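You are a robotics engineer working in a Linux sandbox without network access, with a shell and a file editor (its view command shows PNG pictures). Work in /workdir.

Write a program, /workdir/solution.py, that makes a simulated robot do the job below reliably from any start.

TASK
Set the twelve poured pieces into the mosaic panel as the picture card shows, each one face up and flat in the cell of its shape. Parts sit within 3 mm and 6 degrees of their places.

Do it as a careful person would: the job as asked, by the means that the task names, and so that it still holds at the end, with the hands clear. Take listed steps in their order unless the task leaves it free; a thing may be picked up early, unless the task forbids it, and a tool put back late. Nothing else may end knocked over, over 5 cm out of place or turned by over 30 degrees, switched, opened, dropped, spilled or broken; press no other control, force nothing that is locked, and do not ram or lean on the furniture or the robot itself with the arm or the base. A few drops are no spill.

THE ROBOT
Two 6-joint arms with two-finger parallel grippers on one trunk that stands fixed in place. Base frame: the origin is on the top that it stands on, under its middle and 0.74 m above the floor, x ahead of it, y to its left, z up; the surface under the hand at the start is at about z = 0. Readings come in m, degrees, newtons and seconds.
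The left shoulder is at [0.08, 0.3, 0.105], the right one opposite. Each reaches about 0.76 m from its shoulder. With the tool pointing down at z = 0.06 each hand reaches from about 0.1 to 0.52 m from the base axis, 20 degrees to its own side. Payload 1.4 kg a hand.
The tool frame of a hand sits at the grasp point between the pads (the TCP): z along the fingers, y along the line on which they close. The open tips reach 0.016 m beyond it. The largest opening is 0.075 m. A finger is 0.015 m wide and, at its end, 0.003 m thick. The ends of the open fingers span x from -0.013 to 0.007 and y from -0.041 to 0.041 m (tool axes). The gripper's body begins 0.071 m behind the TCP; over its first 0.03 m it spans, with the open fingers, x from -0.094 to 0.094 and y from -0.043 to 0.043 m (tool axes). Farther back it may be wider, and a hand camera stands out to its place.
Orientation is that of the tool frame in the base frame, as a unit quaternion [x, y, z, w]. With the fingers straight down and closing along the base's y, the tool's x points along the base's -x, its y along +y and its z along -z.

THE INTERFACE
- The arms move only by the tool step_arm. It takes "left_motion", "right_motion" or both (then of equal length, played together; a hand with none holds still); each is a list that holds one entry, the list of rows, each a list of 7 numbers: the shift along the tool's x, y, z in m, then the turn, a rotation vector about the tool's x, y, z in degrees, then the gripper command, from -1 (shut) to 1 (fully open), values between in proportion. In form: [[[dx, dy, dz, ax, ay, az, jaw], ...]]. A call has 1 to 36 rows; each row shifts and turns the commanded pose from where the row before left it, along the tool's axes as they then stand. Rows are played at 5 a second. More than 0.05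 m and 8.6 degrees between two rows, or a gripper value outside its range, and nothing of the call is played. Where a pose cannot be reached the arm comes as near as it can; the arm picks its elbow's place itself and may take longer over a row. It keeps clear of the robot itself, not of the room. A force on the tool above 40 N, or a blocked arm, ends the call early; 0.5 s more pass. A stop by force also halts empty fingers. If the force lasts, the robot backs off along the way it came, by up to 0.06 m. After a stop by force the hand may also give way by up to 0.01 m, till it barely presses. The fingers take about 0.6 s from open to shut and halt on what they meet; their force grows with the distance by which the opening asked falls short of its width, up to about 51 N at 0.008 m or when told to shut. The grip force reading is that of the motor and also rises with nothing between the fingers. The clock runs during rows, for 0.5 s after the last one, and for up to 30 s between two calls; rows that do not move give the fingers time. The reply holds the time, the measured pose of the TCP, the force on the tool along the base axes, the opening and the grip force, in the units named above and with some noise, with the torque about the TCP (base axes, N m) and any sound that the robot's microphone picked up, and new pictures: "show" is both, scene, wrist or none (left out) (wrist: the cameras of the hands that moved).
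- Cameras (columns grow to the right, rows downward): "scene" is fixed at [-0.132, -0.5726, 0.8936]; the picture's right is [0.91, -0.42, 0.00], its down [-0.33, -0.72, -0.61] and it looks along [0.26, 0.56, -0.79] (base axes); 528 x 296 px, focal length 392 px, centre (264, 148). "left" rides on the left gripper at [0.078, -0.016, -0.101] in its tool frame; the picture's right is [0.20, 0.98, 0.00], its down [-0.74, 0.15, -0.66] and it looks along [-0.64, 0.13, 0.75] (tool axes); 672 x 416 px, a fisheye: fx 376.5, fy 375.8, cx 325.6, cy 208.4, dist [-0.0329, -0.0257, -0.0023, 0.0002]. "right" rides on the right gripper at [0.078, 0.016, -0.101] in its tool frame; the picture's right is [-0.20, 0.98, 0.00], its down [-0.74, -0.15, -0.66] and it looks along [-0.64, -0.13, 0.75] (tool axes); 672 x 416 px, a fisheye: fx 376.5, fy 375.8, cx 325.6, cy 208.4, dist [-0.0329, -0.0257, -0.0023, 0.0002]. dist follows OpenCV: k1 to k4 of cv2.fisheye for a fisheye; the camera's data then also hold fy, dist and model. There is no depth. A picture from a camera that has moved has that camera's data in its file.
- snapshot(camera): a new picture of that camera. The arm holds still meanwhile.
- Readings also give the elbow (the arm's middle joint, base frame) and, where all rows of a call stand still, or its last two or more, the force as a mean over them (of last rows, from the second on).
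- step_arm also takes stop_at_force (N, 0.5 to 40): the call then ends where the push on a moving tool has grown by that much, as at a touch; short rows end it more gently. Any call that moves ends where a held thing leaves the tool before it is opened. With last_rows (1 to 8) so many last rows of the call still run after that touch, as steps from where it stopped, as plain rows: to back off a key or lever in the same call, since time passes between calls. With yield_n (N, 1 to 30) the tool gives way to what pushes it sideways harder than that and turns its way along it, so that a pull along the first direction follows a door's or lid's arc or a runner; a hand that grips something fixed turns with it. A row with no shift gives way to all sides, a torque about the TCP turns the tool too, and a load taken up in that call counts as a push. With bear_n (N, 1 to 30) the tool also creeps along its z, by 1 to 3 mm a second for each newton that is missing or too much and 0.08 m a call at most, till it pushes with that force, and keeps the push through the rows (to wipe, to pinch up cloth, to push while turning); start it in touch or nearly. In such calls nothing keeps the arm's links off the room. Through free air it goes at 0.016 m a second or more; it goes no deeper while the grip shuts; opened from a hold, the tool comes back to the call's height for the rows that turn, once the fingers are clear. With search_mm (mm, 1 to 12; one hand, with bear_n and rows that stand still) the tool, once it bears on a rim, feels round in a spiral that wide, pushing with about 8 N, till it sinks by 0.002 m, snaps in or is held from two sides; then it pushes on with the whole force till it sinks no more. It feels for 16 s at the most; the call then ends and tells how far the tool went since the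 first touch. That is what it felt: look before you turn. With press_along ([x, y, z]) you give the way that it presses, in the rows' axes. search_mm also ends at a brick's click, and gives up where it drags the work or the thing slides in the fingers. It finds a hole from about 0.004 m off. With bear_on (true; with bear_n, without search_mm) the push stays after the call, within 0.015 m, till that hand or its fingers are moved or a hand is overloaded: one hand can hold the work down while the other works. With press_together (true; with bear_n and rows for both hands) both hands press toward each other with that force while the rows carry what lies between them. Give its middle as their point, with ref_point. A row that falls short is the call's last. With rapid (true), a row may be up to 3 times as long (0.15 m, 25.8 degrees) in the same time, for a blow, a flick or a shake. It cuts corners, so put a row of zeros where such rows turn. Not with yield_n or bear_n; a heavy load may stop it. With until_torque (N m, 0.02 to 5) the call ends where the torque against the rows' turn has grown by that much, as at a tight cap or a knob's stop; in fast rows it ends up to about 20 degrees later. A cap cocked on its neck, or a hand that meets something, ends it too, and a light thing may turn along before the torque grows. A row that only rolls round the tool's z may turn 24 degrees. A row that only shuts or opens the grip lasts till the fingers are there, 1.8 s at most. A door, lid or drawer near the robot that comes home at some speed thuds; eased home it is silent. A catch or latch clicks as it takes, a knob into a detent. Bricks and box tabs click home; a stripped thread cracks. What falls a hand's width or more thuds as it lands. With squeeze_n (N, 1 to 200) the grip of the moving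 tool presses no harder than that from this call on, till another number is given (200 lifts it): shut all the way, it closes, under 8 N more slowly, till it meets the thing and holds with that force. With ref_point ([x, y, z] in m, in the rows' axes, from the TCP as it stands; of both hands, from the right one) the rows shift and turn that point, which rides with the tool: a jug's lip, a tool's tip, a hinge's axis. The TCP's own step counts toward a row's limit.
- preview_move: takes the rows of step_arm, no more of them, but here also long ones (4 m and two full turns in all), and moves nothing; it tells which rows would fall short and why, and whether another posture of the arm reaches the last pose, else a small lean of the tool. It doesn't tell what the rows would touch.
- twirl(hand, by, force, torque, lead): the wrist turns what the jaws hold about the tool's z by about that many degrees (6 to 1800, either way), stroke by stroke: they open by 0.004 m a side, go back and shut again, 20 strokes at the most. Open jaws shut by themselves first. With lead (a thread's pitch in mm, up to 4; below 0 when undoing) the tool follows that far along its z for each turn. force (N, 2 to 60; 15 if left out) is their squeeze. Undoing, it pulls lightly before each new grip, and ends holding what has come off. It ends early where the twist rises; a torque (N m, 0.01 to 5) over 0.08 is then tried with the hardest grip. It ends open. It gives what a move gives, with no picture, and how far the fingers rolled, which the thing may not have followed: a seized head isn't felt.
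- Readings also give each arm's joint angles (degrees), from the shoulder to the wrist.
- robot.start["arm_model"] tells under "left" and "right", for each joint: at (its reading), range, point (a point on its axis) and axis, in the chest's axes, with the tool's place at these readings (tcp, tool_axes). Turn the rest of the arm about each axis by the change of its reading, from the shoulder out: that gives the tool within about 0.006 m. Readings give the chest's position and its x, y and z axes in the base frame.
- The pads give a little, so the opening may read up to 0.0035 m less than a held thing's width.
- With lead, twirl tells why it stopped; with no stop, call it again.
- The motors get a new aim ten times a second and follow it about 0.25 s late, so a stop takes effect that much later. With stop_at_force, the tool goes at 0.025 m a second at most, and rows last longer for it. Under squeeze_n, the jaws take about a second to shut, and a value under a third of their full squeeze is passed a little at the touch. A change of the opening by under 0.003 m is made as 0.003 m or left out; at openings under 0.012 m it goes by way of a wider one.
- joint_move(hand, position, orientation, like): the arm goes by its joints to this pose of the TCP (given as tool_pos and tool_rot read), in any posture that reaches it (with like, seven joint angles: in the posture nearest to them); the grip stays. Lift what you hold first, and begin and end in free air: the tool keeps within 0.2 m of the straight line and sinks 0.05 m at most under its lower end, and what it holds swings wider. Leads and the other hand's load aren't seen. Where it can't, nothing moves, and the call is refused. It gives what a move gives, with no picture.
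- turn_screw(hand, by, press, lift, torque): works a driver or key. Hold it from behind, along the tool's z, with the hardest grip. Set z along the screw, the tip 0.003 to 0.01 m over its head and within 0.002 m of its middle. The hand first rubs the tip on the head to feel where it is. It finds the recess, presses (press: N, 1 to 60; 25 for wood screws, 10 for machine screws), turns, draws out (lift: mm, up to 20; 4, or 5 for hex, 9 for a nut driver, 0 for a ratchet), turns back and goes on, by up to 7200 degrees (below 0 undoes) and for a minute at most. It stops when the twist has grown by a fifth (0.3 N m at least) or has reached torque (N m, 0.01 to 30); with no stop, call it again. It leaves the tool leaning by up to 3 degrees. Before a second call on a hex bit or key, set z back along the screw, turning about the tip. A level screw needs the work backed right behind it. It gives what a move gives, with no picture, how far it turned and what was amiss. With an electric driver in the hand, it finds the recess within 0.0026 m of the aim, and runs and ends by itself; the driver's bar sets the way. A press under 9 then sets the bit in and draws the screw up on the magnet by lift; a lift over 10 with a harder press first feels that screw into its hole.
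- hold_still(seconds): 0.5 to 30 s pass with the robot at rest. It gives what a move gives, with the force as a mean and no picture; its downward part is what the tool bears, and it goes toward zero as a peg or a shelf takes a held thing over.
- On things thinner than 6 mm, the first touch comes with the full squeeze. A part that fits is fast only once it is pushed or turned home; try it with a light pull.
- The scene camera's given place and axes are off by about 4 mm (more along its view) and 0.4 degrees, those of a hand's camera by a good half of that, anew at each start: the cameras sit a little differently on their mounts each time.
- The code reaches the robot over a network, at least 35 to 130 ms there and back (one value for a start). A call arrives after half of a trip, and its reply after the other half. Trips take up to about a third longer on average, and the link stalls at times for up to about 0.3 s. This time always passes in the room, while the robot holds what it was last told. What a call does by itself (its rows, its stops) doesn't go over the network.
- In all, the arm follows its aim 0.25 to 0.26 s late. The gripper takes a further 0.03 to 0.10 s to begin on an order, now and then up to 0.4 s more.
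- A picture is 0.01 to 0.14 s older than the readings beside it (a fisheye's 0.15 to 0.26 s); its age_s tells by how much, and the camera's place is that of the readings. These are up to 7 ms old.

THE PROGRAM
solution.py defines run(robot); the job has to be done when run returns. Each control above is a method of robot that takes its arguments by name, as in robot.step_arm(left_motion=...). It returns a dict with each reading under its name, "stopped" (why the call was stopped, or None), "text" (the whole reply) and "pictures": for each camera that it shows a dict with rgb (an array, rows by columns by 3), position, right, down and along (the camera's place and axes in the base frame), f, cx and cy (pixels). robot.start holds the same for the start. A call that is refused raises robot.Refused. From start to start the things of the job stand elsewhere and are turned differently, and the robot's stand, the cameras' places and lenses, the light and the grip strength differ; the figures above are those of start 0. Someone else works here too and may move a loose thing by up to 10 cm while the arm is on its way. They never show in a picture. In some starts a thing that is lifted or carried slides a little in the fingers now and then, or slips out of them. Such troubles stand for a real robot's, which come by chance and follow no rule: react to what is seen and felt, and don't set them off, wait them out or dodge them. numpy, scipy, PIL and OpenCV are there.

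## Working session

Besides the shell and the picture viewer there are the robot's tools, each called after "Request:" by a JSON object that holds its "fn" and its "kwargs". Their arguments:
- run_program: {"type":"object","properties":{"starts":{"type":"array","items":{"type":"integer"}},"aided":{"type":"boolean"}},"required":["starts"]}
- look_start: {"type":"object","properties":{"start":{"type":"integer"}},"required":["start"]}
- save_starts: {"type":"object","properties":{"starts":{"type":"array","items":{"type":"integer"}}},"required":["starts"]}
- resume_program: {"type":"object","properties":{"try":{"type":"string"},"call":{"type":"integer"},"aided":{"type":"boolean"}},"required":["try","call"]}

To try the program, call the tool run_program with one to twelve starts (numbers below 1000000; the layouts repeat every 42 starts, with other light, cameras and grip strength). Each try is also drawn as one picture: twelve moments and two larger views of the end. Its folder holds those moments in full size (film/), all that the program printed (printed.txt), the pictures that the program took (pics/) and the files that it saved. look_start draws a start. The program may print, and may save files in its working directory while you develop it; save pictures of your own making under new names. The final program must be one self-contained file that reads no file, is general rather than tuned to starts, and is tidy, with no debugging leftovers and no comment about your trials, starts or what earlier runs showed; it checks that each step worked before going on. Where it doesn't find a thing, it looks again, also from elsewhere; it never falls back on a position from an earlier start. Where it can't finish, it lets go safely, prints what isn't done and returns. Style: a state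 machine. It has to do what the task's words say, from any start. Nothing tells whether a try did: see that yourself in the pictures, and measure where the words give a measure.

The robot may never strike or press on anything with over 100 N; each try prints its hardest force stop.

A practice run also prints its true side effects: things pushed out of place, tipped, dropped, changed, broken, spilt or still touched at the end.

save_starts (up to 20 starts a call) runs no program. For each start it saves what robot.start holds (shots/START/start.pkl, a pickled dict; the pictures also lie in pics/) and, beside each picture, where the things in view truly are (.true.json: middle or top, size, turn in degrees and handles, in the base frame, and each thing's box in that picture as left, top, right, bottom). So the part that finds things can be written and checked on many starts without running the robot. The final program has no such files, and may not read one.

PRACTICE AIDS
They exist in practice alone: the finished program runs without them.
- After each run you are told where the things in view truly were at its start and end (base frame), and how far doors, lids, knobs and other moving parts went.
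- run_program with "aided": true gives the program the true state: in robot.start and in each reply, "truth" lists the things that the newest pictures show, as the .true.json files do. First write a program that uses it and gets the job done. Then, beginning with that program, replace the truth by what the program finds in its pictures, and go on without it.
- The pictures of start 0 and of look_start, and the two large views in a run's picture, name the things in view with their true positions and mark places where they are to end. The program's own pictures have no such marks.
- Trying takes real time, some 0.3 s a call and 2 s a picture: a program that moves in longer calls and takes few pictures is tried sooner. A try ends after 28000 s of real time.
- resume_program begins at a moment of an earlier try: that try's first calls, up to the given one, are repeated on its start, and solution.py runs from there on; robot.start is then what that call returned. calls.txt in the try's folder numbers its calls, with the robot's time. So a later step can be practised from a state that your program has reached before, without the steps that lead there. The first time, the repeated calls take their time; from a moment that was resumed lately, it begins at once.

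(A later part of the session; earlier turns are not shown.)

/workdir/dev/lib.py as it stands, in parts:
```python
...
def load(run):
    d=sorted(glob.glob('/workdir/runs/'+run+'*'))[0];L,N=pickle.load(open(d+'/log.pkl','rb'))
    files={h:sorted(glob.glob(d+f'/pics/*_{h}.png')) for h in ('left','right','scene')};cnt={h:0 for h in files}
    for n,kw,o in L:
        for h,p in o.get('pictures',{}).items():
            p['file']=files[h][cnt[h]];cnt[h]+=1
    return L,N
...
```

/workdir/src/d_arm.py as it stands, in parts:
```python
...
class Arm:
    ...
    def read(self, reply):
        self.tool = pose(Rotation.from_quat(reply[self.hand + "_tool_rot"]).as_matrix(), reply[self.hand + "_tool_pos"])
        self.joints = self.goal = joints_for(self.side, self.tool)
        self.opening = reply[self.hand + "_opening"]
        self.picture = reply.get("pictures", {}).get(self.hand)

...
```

View /tmp/last.png

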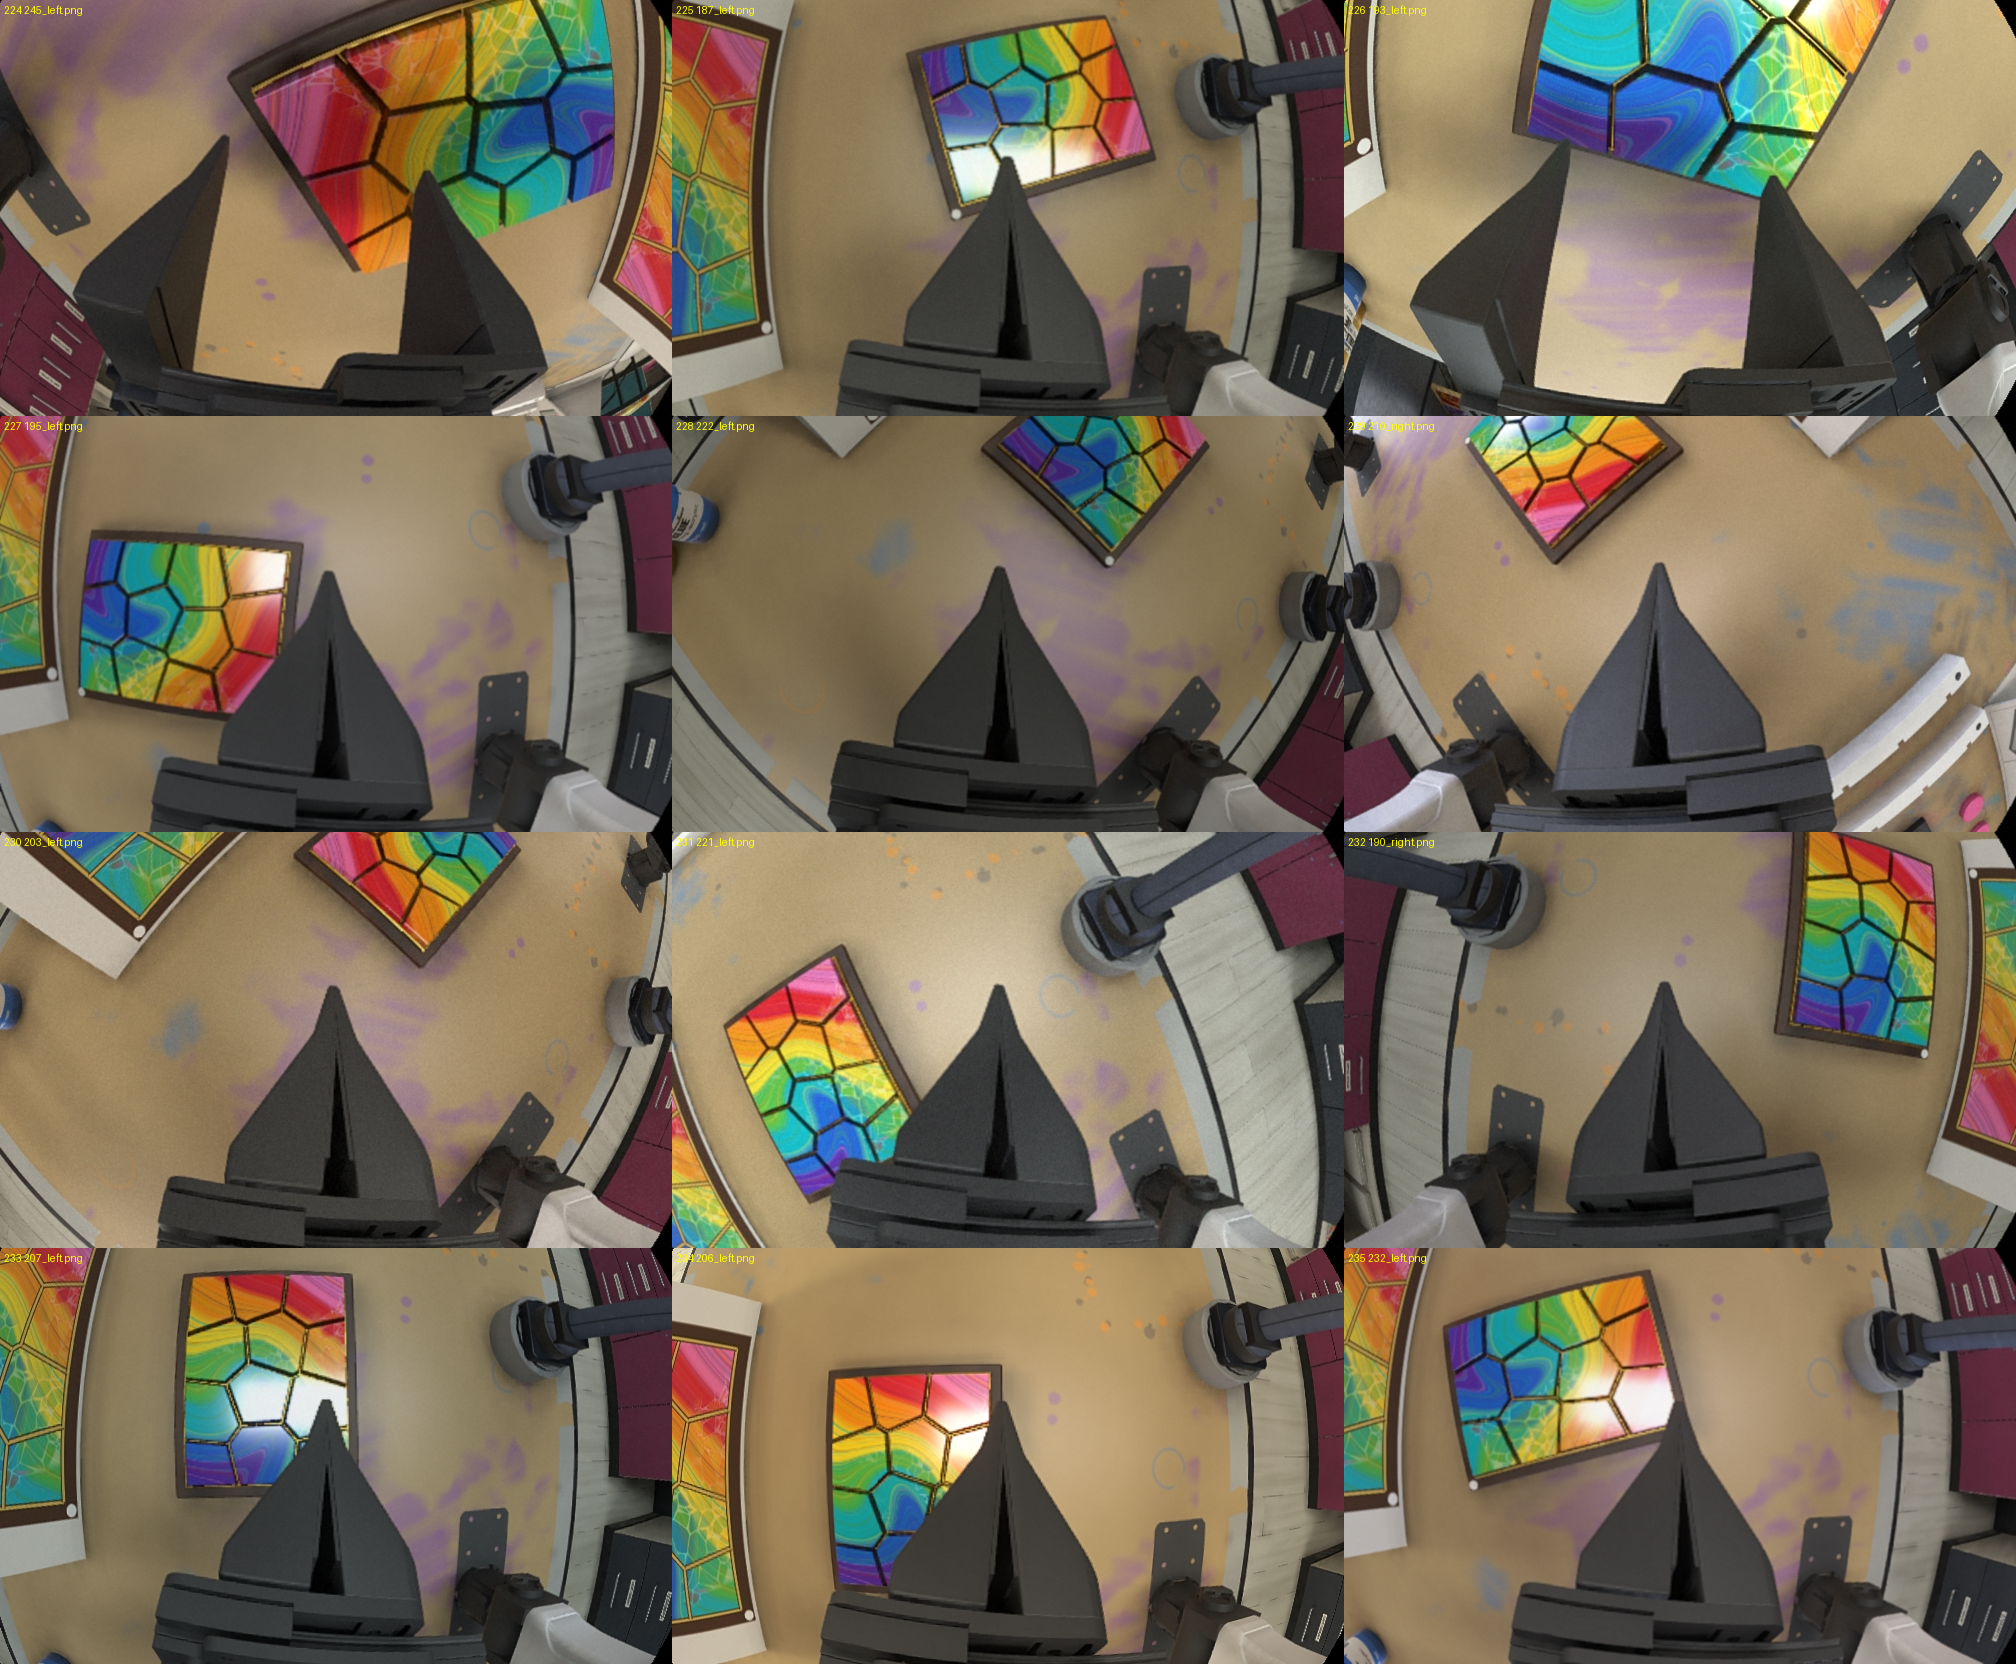

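```bash
cd /workdir; python - <<'EOF'
import glob,json
for s,calls in ((225,[96]),(231,[64]),(233,[34]),(235,[82,101,179])):
    L=open(f'runs/026_start{s}/calls.txt').read().split('\n')
    pics=sorted(glob.glob(f'runs/026_start{s}/pics/*.json'))
    for c in calls:
        print(s,c,'; '.join(L[c-6:c+3]))
        est=c+min(c*0.35, 14+ (c-36)*0.17)
        print('   ',' | '.join(f"{p.split('/')[-1][:5]} {[round(v,2) for v in json.load(open(p))['position']]}" for p in pics if abs(int(p.split('/')[-1][:3])-est)<11))
EOF
```

```text
225 96 91 253.2 s step_arm; 92 254.7 s step_arm; 93 256.2 s step_arm; 94 259.1 s step_arm; 95 260.5 s step_arm; 96 261.3 s joint_move; 97 262.8 s step_arm; 98 263.6 s preview_move; 99 267.2 s step_arm
    111_l [0.16, 0.15, 0.18] | 114_r [0.52, -0.29, 0.17] | 116_r [0.51, -0.29, 0.13] | 117_r [0.51, -0.29, 0.13] | 118_r [0.51, -0.29, 0.13] | 119_r [0.51, -0.29, 0.13] | 120_r [0.51, -0.29, 0.18] | 123_r [0.51, -0.29, 0.2] | 126_r [0.33, -0.13, 0.16] | 127_r [0.33, -0.13, 0.12] | 128_r [0.33, -0.13, 0.12] | 129_r [0.33, -0.13, 0.17] | 130_r [0.27, -0.08, 0.17] | 131_r [0.27, -0.08, 0.16]
231 64 59 157.9 s step_arm; 60 160.0 s step_arm; 61 162.7 s step_arm; 62 165.0 s step_arm; 63 166.5 s step_arm; 64 167.3 s joint_move; 65 168.8 s step_arm; 66 174.0 s step_arm; 67 180.7 s step_arm
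    073_l [0.2, -0.0, 0.15] | 074_l [0.2, -0.0, 0.15] | 075_l [0.2, -0.0, 0.15] | 076_l [0.2, -0.0, 0.17] | 079_l [0.23, 0.43, 0.16] | 080_l [0.23, 0.43, 0.12] | 081_l [0.23, 0.43, 0.17] | 083_l [0.35, 0.32, 0.18] | 086_l [0.35, 0.32, 0.2] | 087_l [0.43, 0.22, 0.19] | 089_l [0.4, 0.4, 0.2] | 090_l [0.26, 0.29, 0.17] | 093_l [0.12, 0.01, 0.15]
233 34 29 92.2 s step_arm; 30 94.4 s step_arm; 31 95.8 s step_arm; 32 98.1 s step_arm; 33 99.4 s step_arm; 34 100.2 s joint_move; 35 101.7 s step_arm; 36 103.0 s preview_move; 37 106.5 s step_arm
    035_l [0.22, -0.01, 0.16] | 037_l [0.22, -0.01, 0.15] | 038_l [0.22, -0.01, 0.17] | 041_l [0.1, 0.06, 0.17] | 042_l [0.1, 0.06, 0.12] | 044_l [0.1, 0.05, 0.13] | 045_l [0.1, 0.06, 0.18] | 049_l [0.1, 0.06, 0.2] | 051_l [0.27, 0.38, 0.17] | 053_l [0.28, 0.38, 0.12] | 054_l [0.28, 0.38, 0.17] | 055_l [0.22, 0.09, 0.17]
235 82 77 206.6 s step_arm; 78 208.1 s step_arm; 79 210.8 s step_arm; 80 216.9 s step_arm; 81 218.4 s step_arm; 82 219.2 s joint_move; 83 220.7 s step_arm; 84 221.4 s preview_move; 85 225.4 s step_arm
    093_l [0.39, 0.12, 0.16] | 094_l [0.38, 0.12, 0.14] | 095_l [0.38, 0.12, 0.13] | 097_l [0.38, 0.12, 0.13] | 098_l [0.38, 0.12, 0.13] | 099_l [0.38, 0.12, 0.16] | 101_l [0.38, 0.38, 0.18] | 103_l [0.38, 0.38, 0.14] | 104_l [0.38, 0.38, 0.14] | 105_l [0.38, 0.38, 0.19] | 110_l [0.36, 0.28, 0.2] | 112_l [0.35, 0.16, 0.15] | 113_l [0.35, 0.16, 0.11] | 114_l [0.35, 0.16, 0.16]
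235 101 96 251.7 s preview_move; 97 259.2 s step_arm; 98 261.4 s step_arm; 99 263.9 s step_arm; 100 265.4 s step_arm; 101 266.2 s joint_move; 102 267.6 s step_arm; 103 268.3 s preview_move; 104 270.1 s step_arm
    116_l [0.29, 0.09, 0.16] | 117_l [0.29, 0.09, 0.15] | 118_l [0.3, 0.09, 0.13] | 119_l [0.29, 0.09, 0.14] | 120_l [0.3, 0.09, 0.14] | 121_l [0.29, 0.09, 0.13] | 123_l [0.29, 0.09, 0.15] | 126_r [0.1, -0.2, 0.18] | 128_r [0.1, -0.2, 0.14] | 129_r [0.1, -0.2, 0.19] | 132_r [0.1, -0.2, 0.21] | 134_r [0.11, -0.22, 0.17] | 135_r [0.12, -0.22, 0.13] | 136_r [0.12, -0.22, 0.18]
235 179 174 487.3 s preview_move; 175 492.1 s step_arm; 176 494.3 s step_arm; 177 496.6 s step_arm; 178 498.1 s step_arm; 179 498.9 s joint_move; 180 500.4 s step_arm; 181 500.8 s preview_move; 182 502.2 s step_arm
    207_r [0.44, -0.23, 0.17] | 208_r [0.44, -0.23, 0.12] | 209_r [0.44, -0.23, 0.17] | 210_r [0.15, 0.0, 0.17] | 212_r [0.15, 0.0, 0.17] | 215_l [0.13, -0.08, 0.18] | 217_l [0.14, -0.09, 0.14] | 218_l [0.14, -0.08, 0.19] | 221_l [0.14, -0.08, 0.22] | 223_l [0.1, -0.08, 0.18] | 224_l [0.1, -0.08, 0.15] | 225_l [0.1, -0.08, 0.19] | 226_l [0.5, 0.07, 0.19] | 227_l [0.51, 0.07, 0.17] | 228_l [0.51, 0.07, 0.16]
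```

```bash
cd /workdir; python - <<'EOF'
from PIL import Image, ImageDraw
import glob
rows=[(225,(119,120,123)),(231,(81,83,86)),(233,(44,45,49)),(235,(104,105,110)),(235,(128,129,132)),(235,(217,218,221))]
W,H=504,312
sheet=Image.new('RGB',(3*W,len(rows)*H))
for r,(s,ns) in enumerate(rows):
    for k,n in enumerate(ns):
        p=glob.glob(f'/workdir/runs/026_start{s}/pics/{n:03d}_*.png')[0]
        im=Image.open(p).convert('RGB').resize((W,H),Image.LANCZOS)
        ImageDraw.Draw(im).text((4,4),p.split('start')[1],fill=(255,255,0))
        sheet.paste(im,(k*W,r*H))
sheet.save('/tmp/a.png')
EOF
```

```text
(no output)
```

View /tmp/a.png

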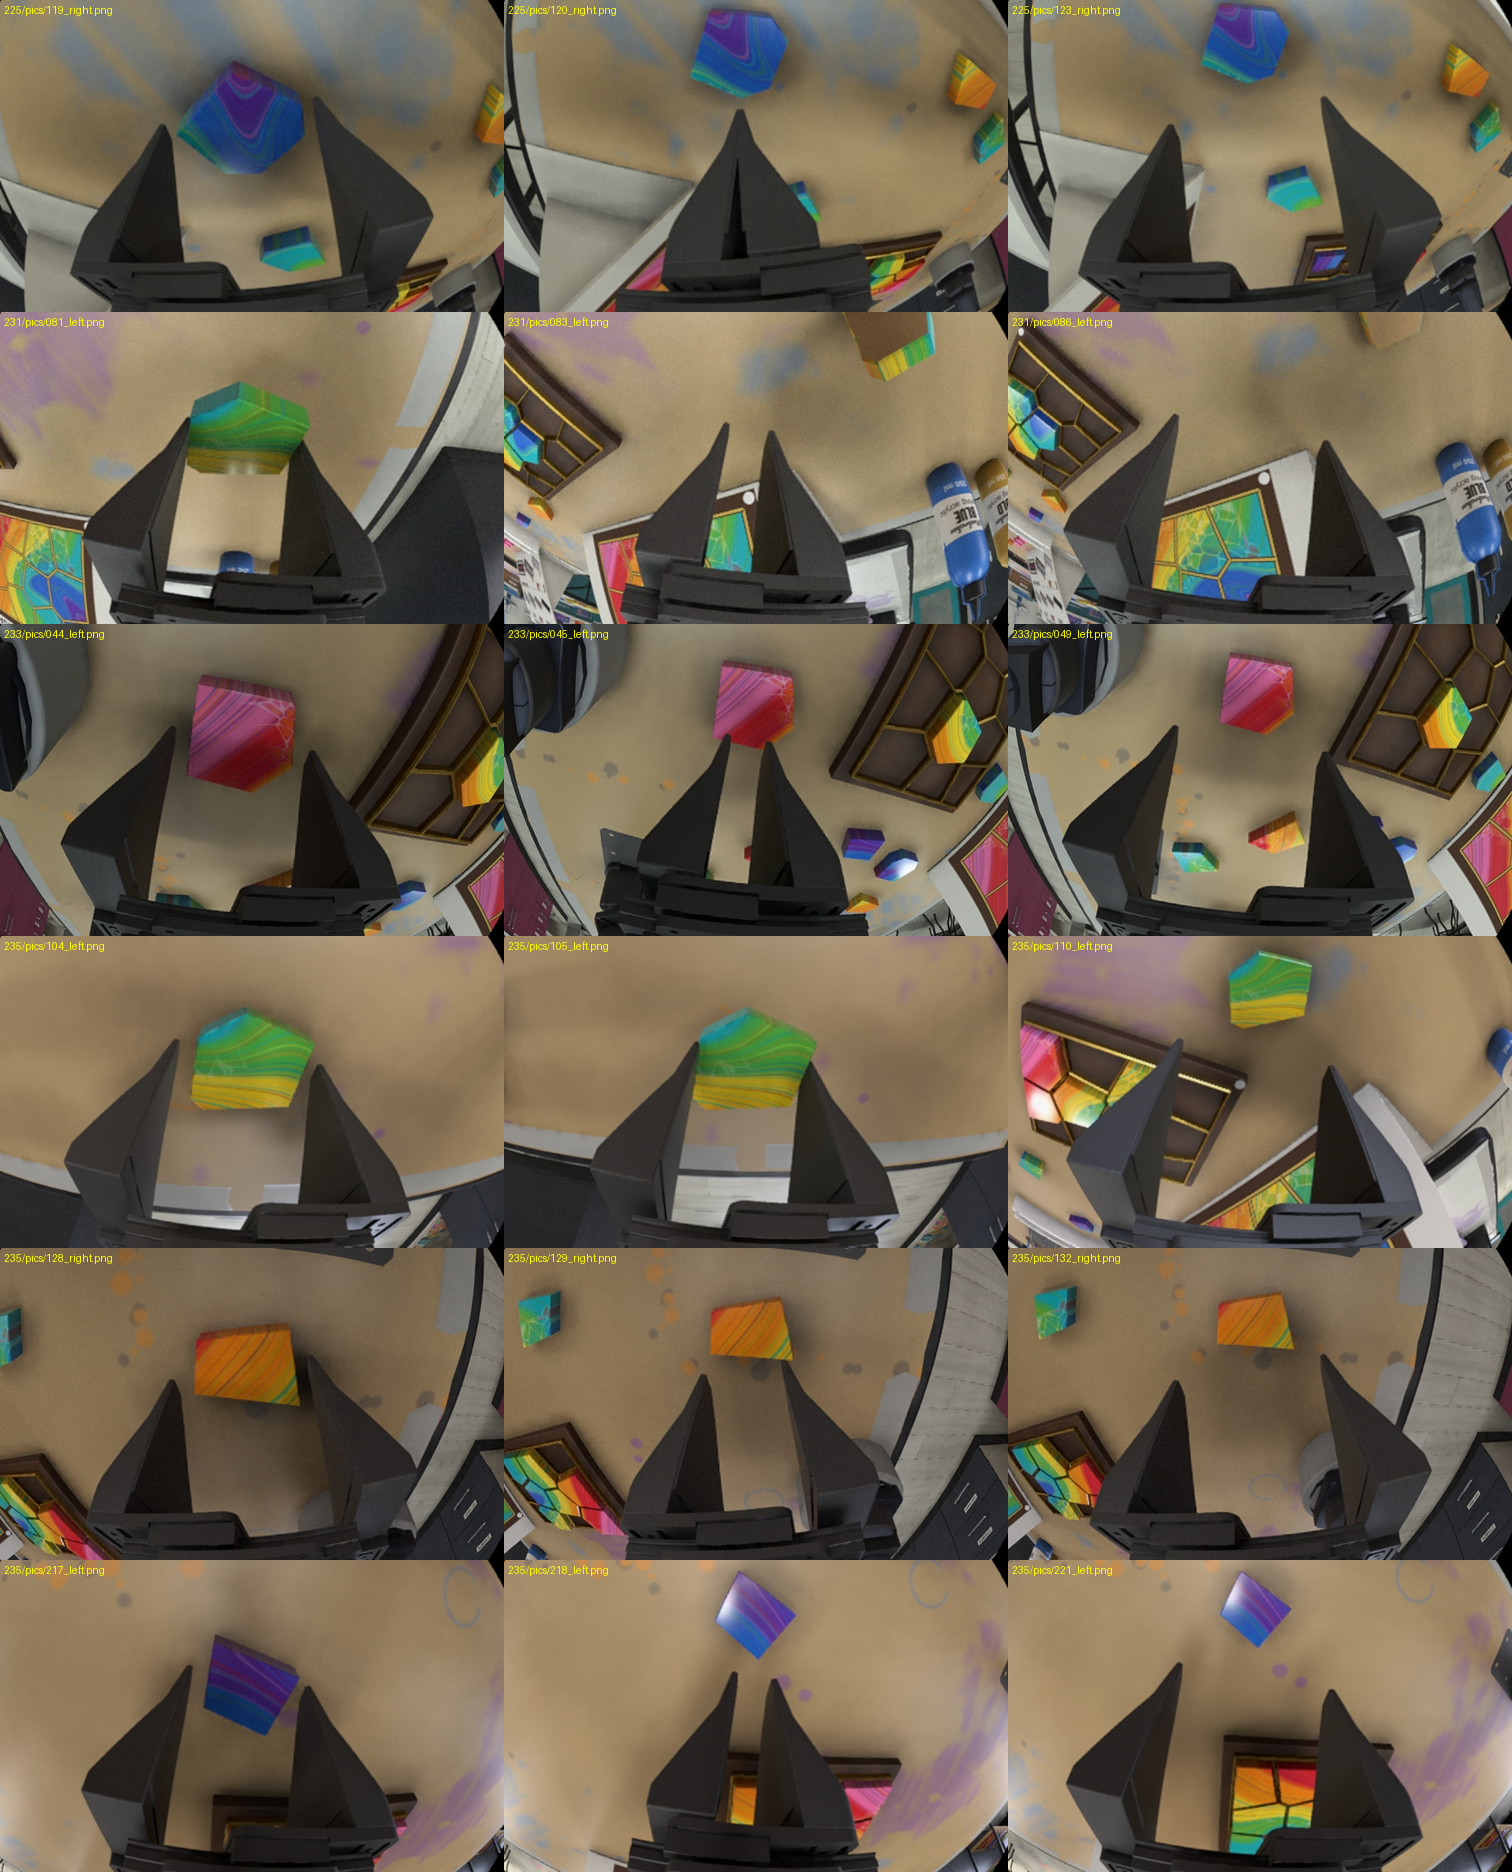

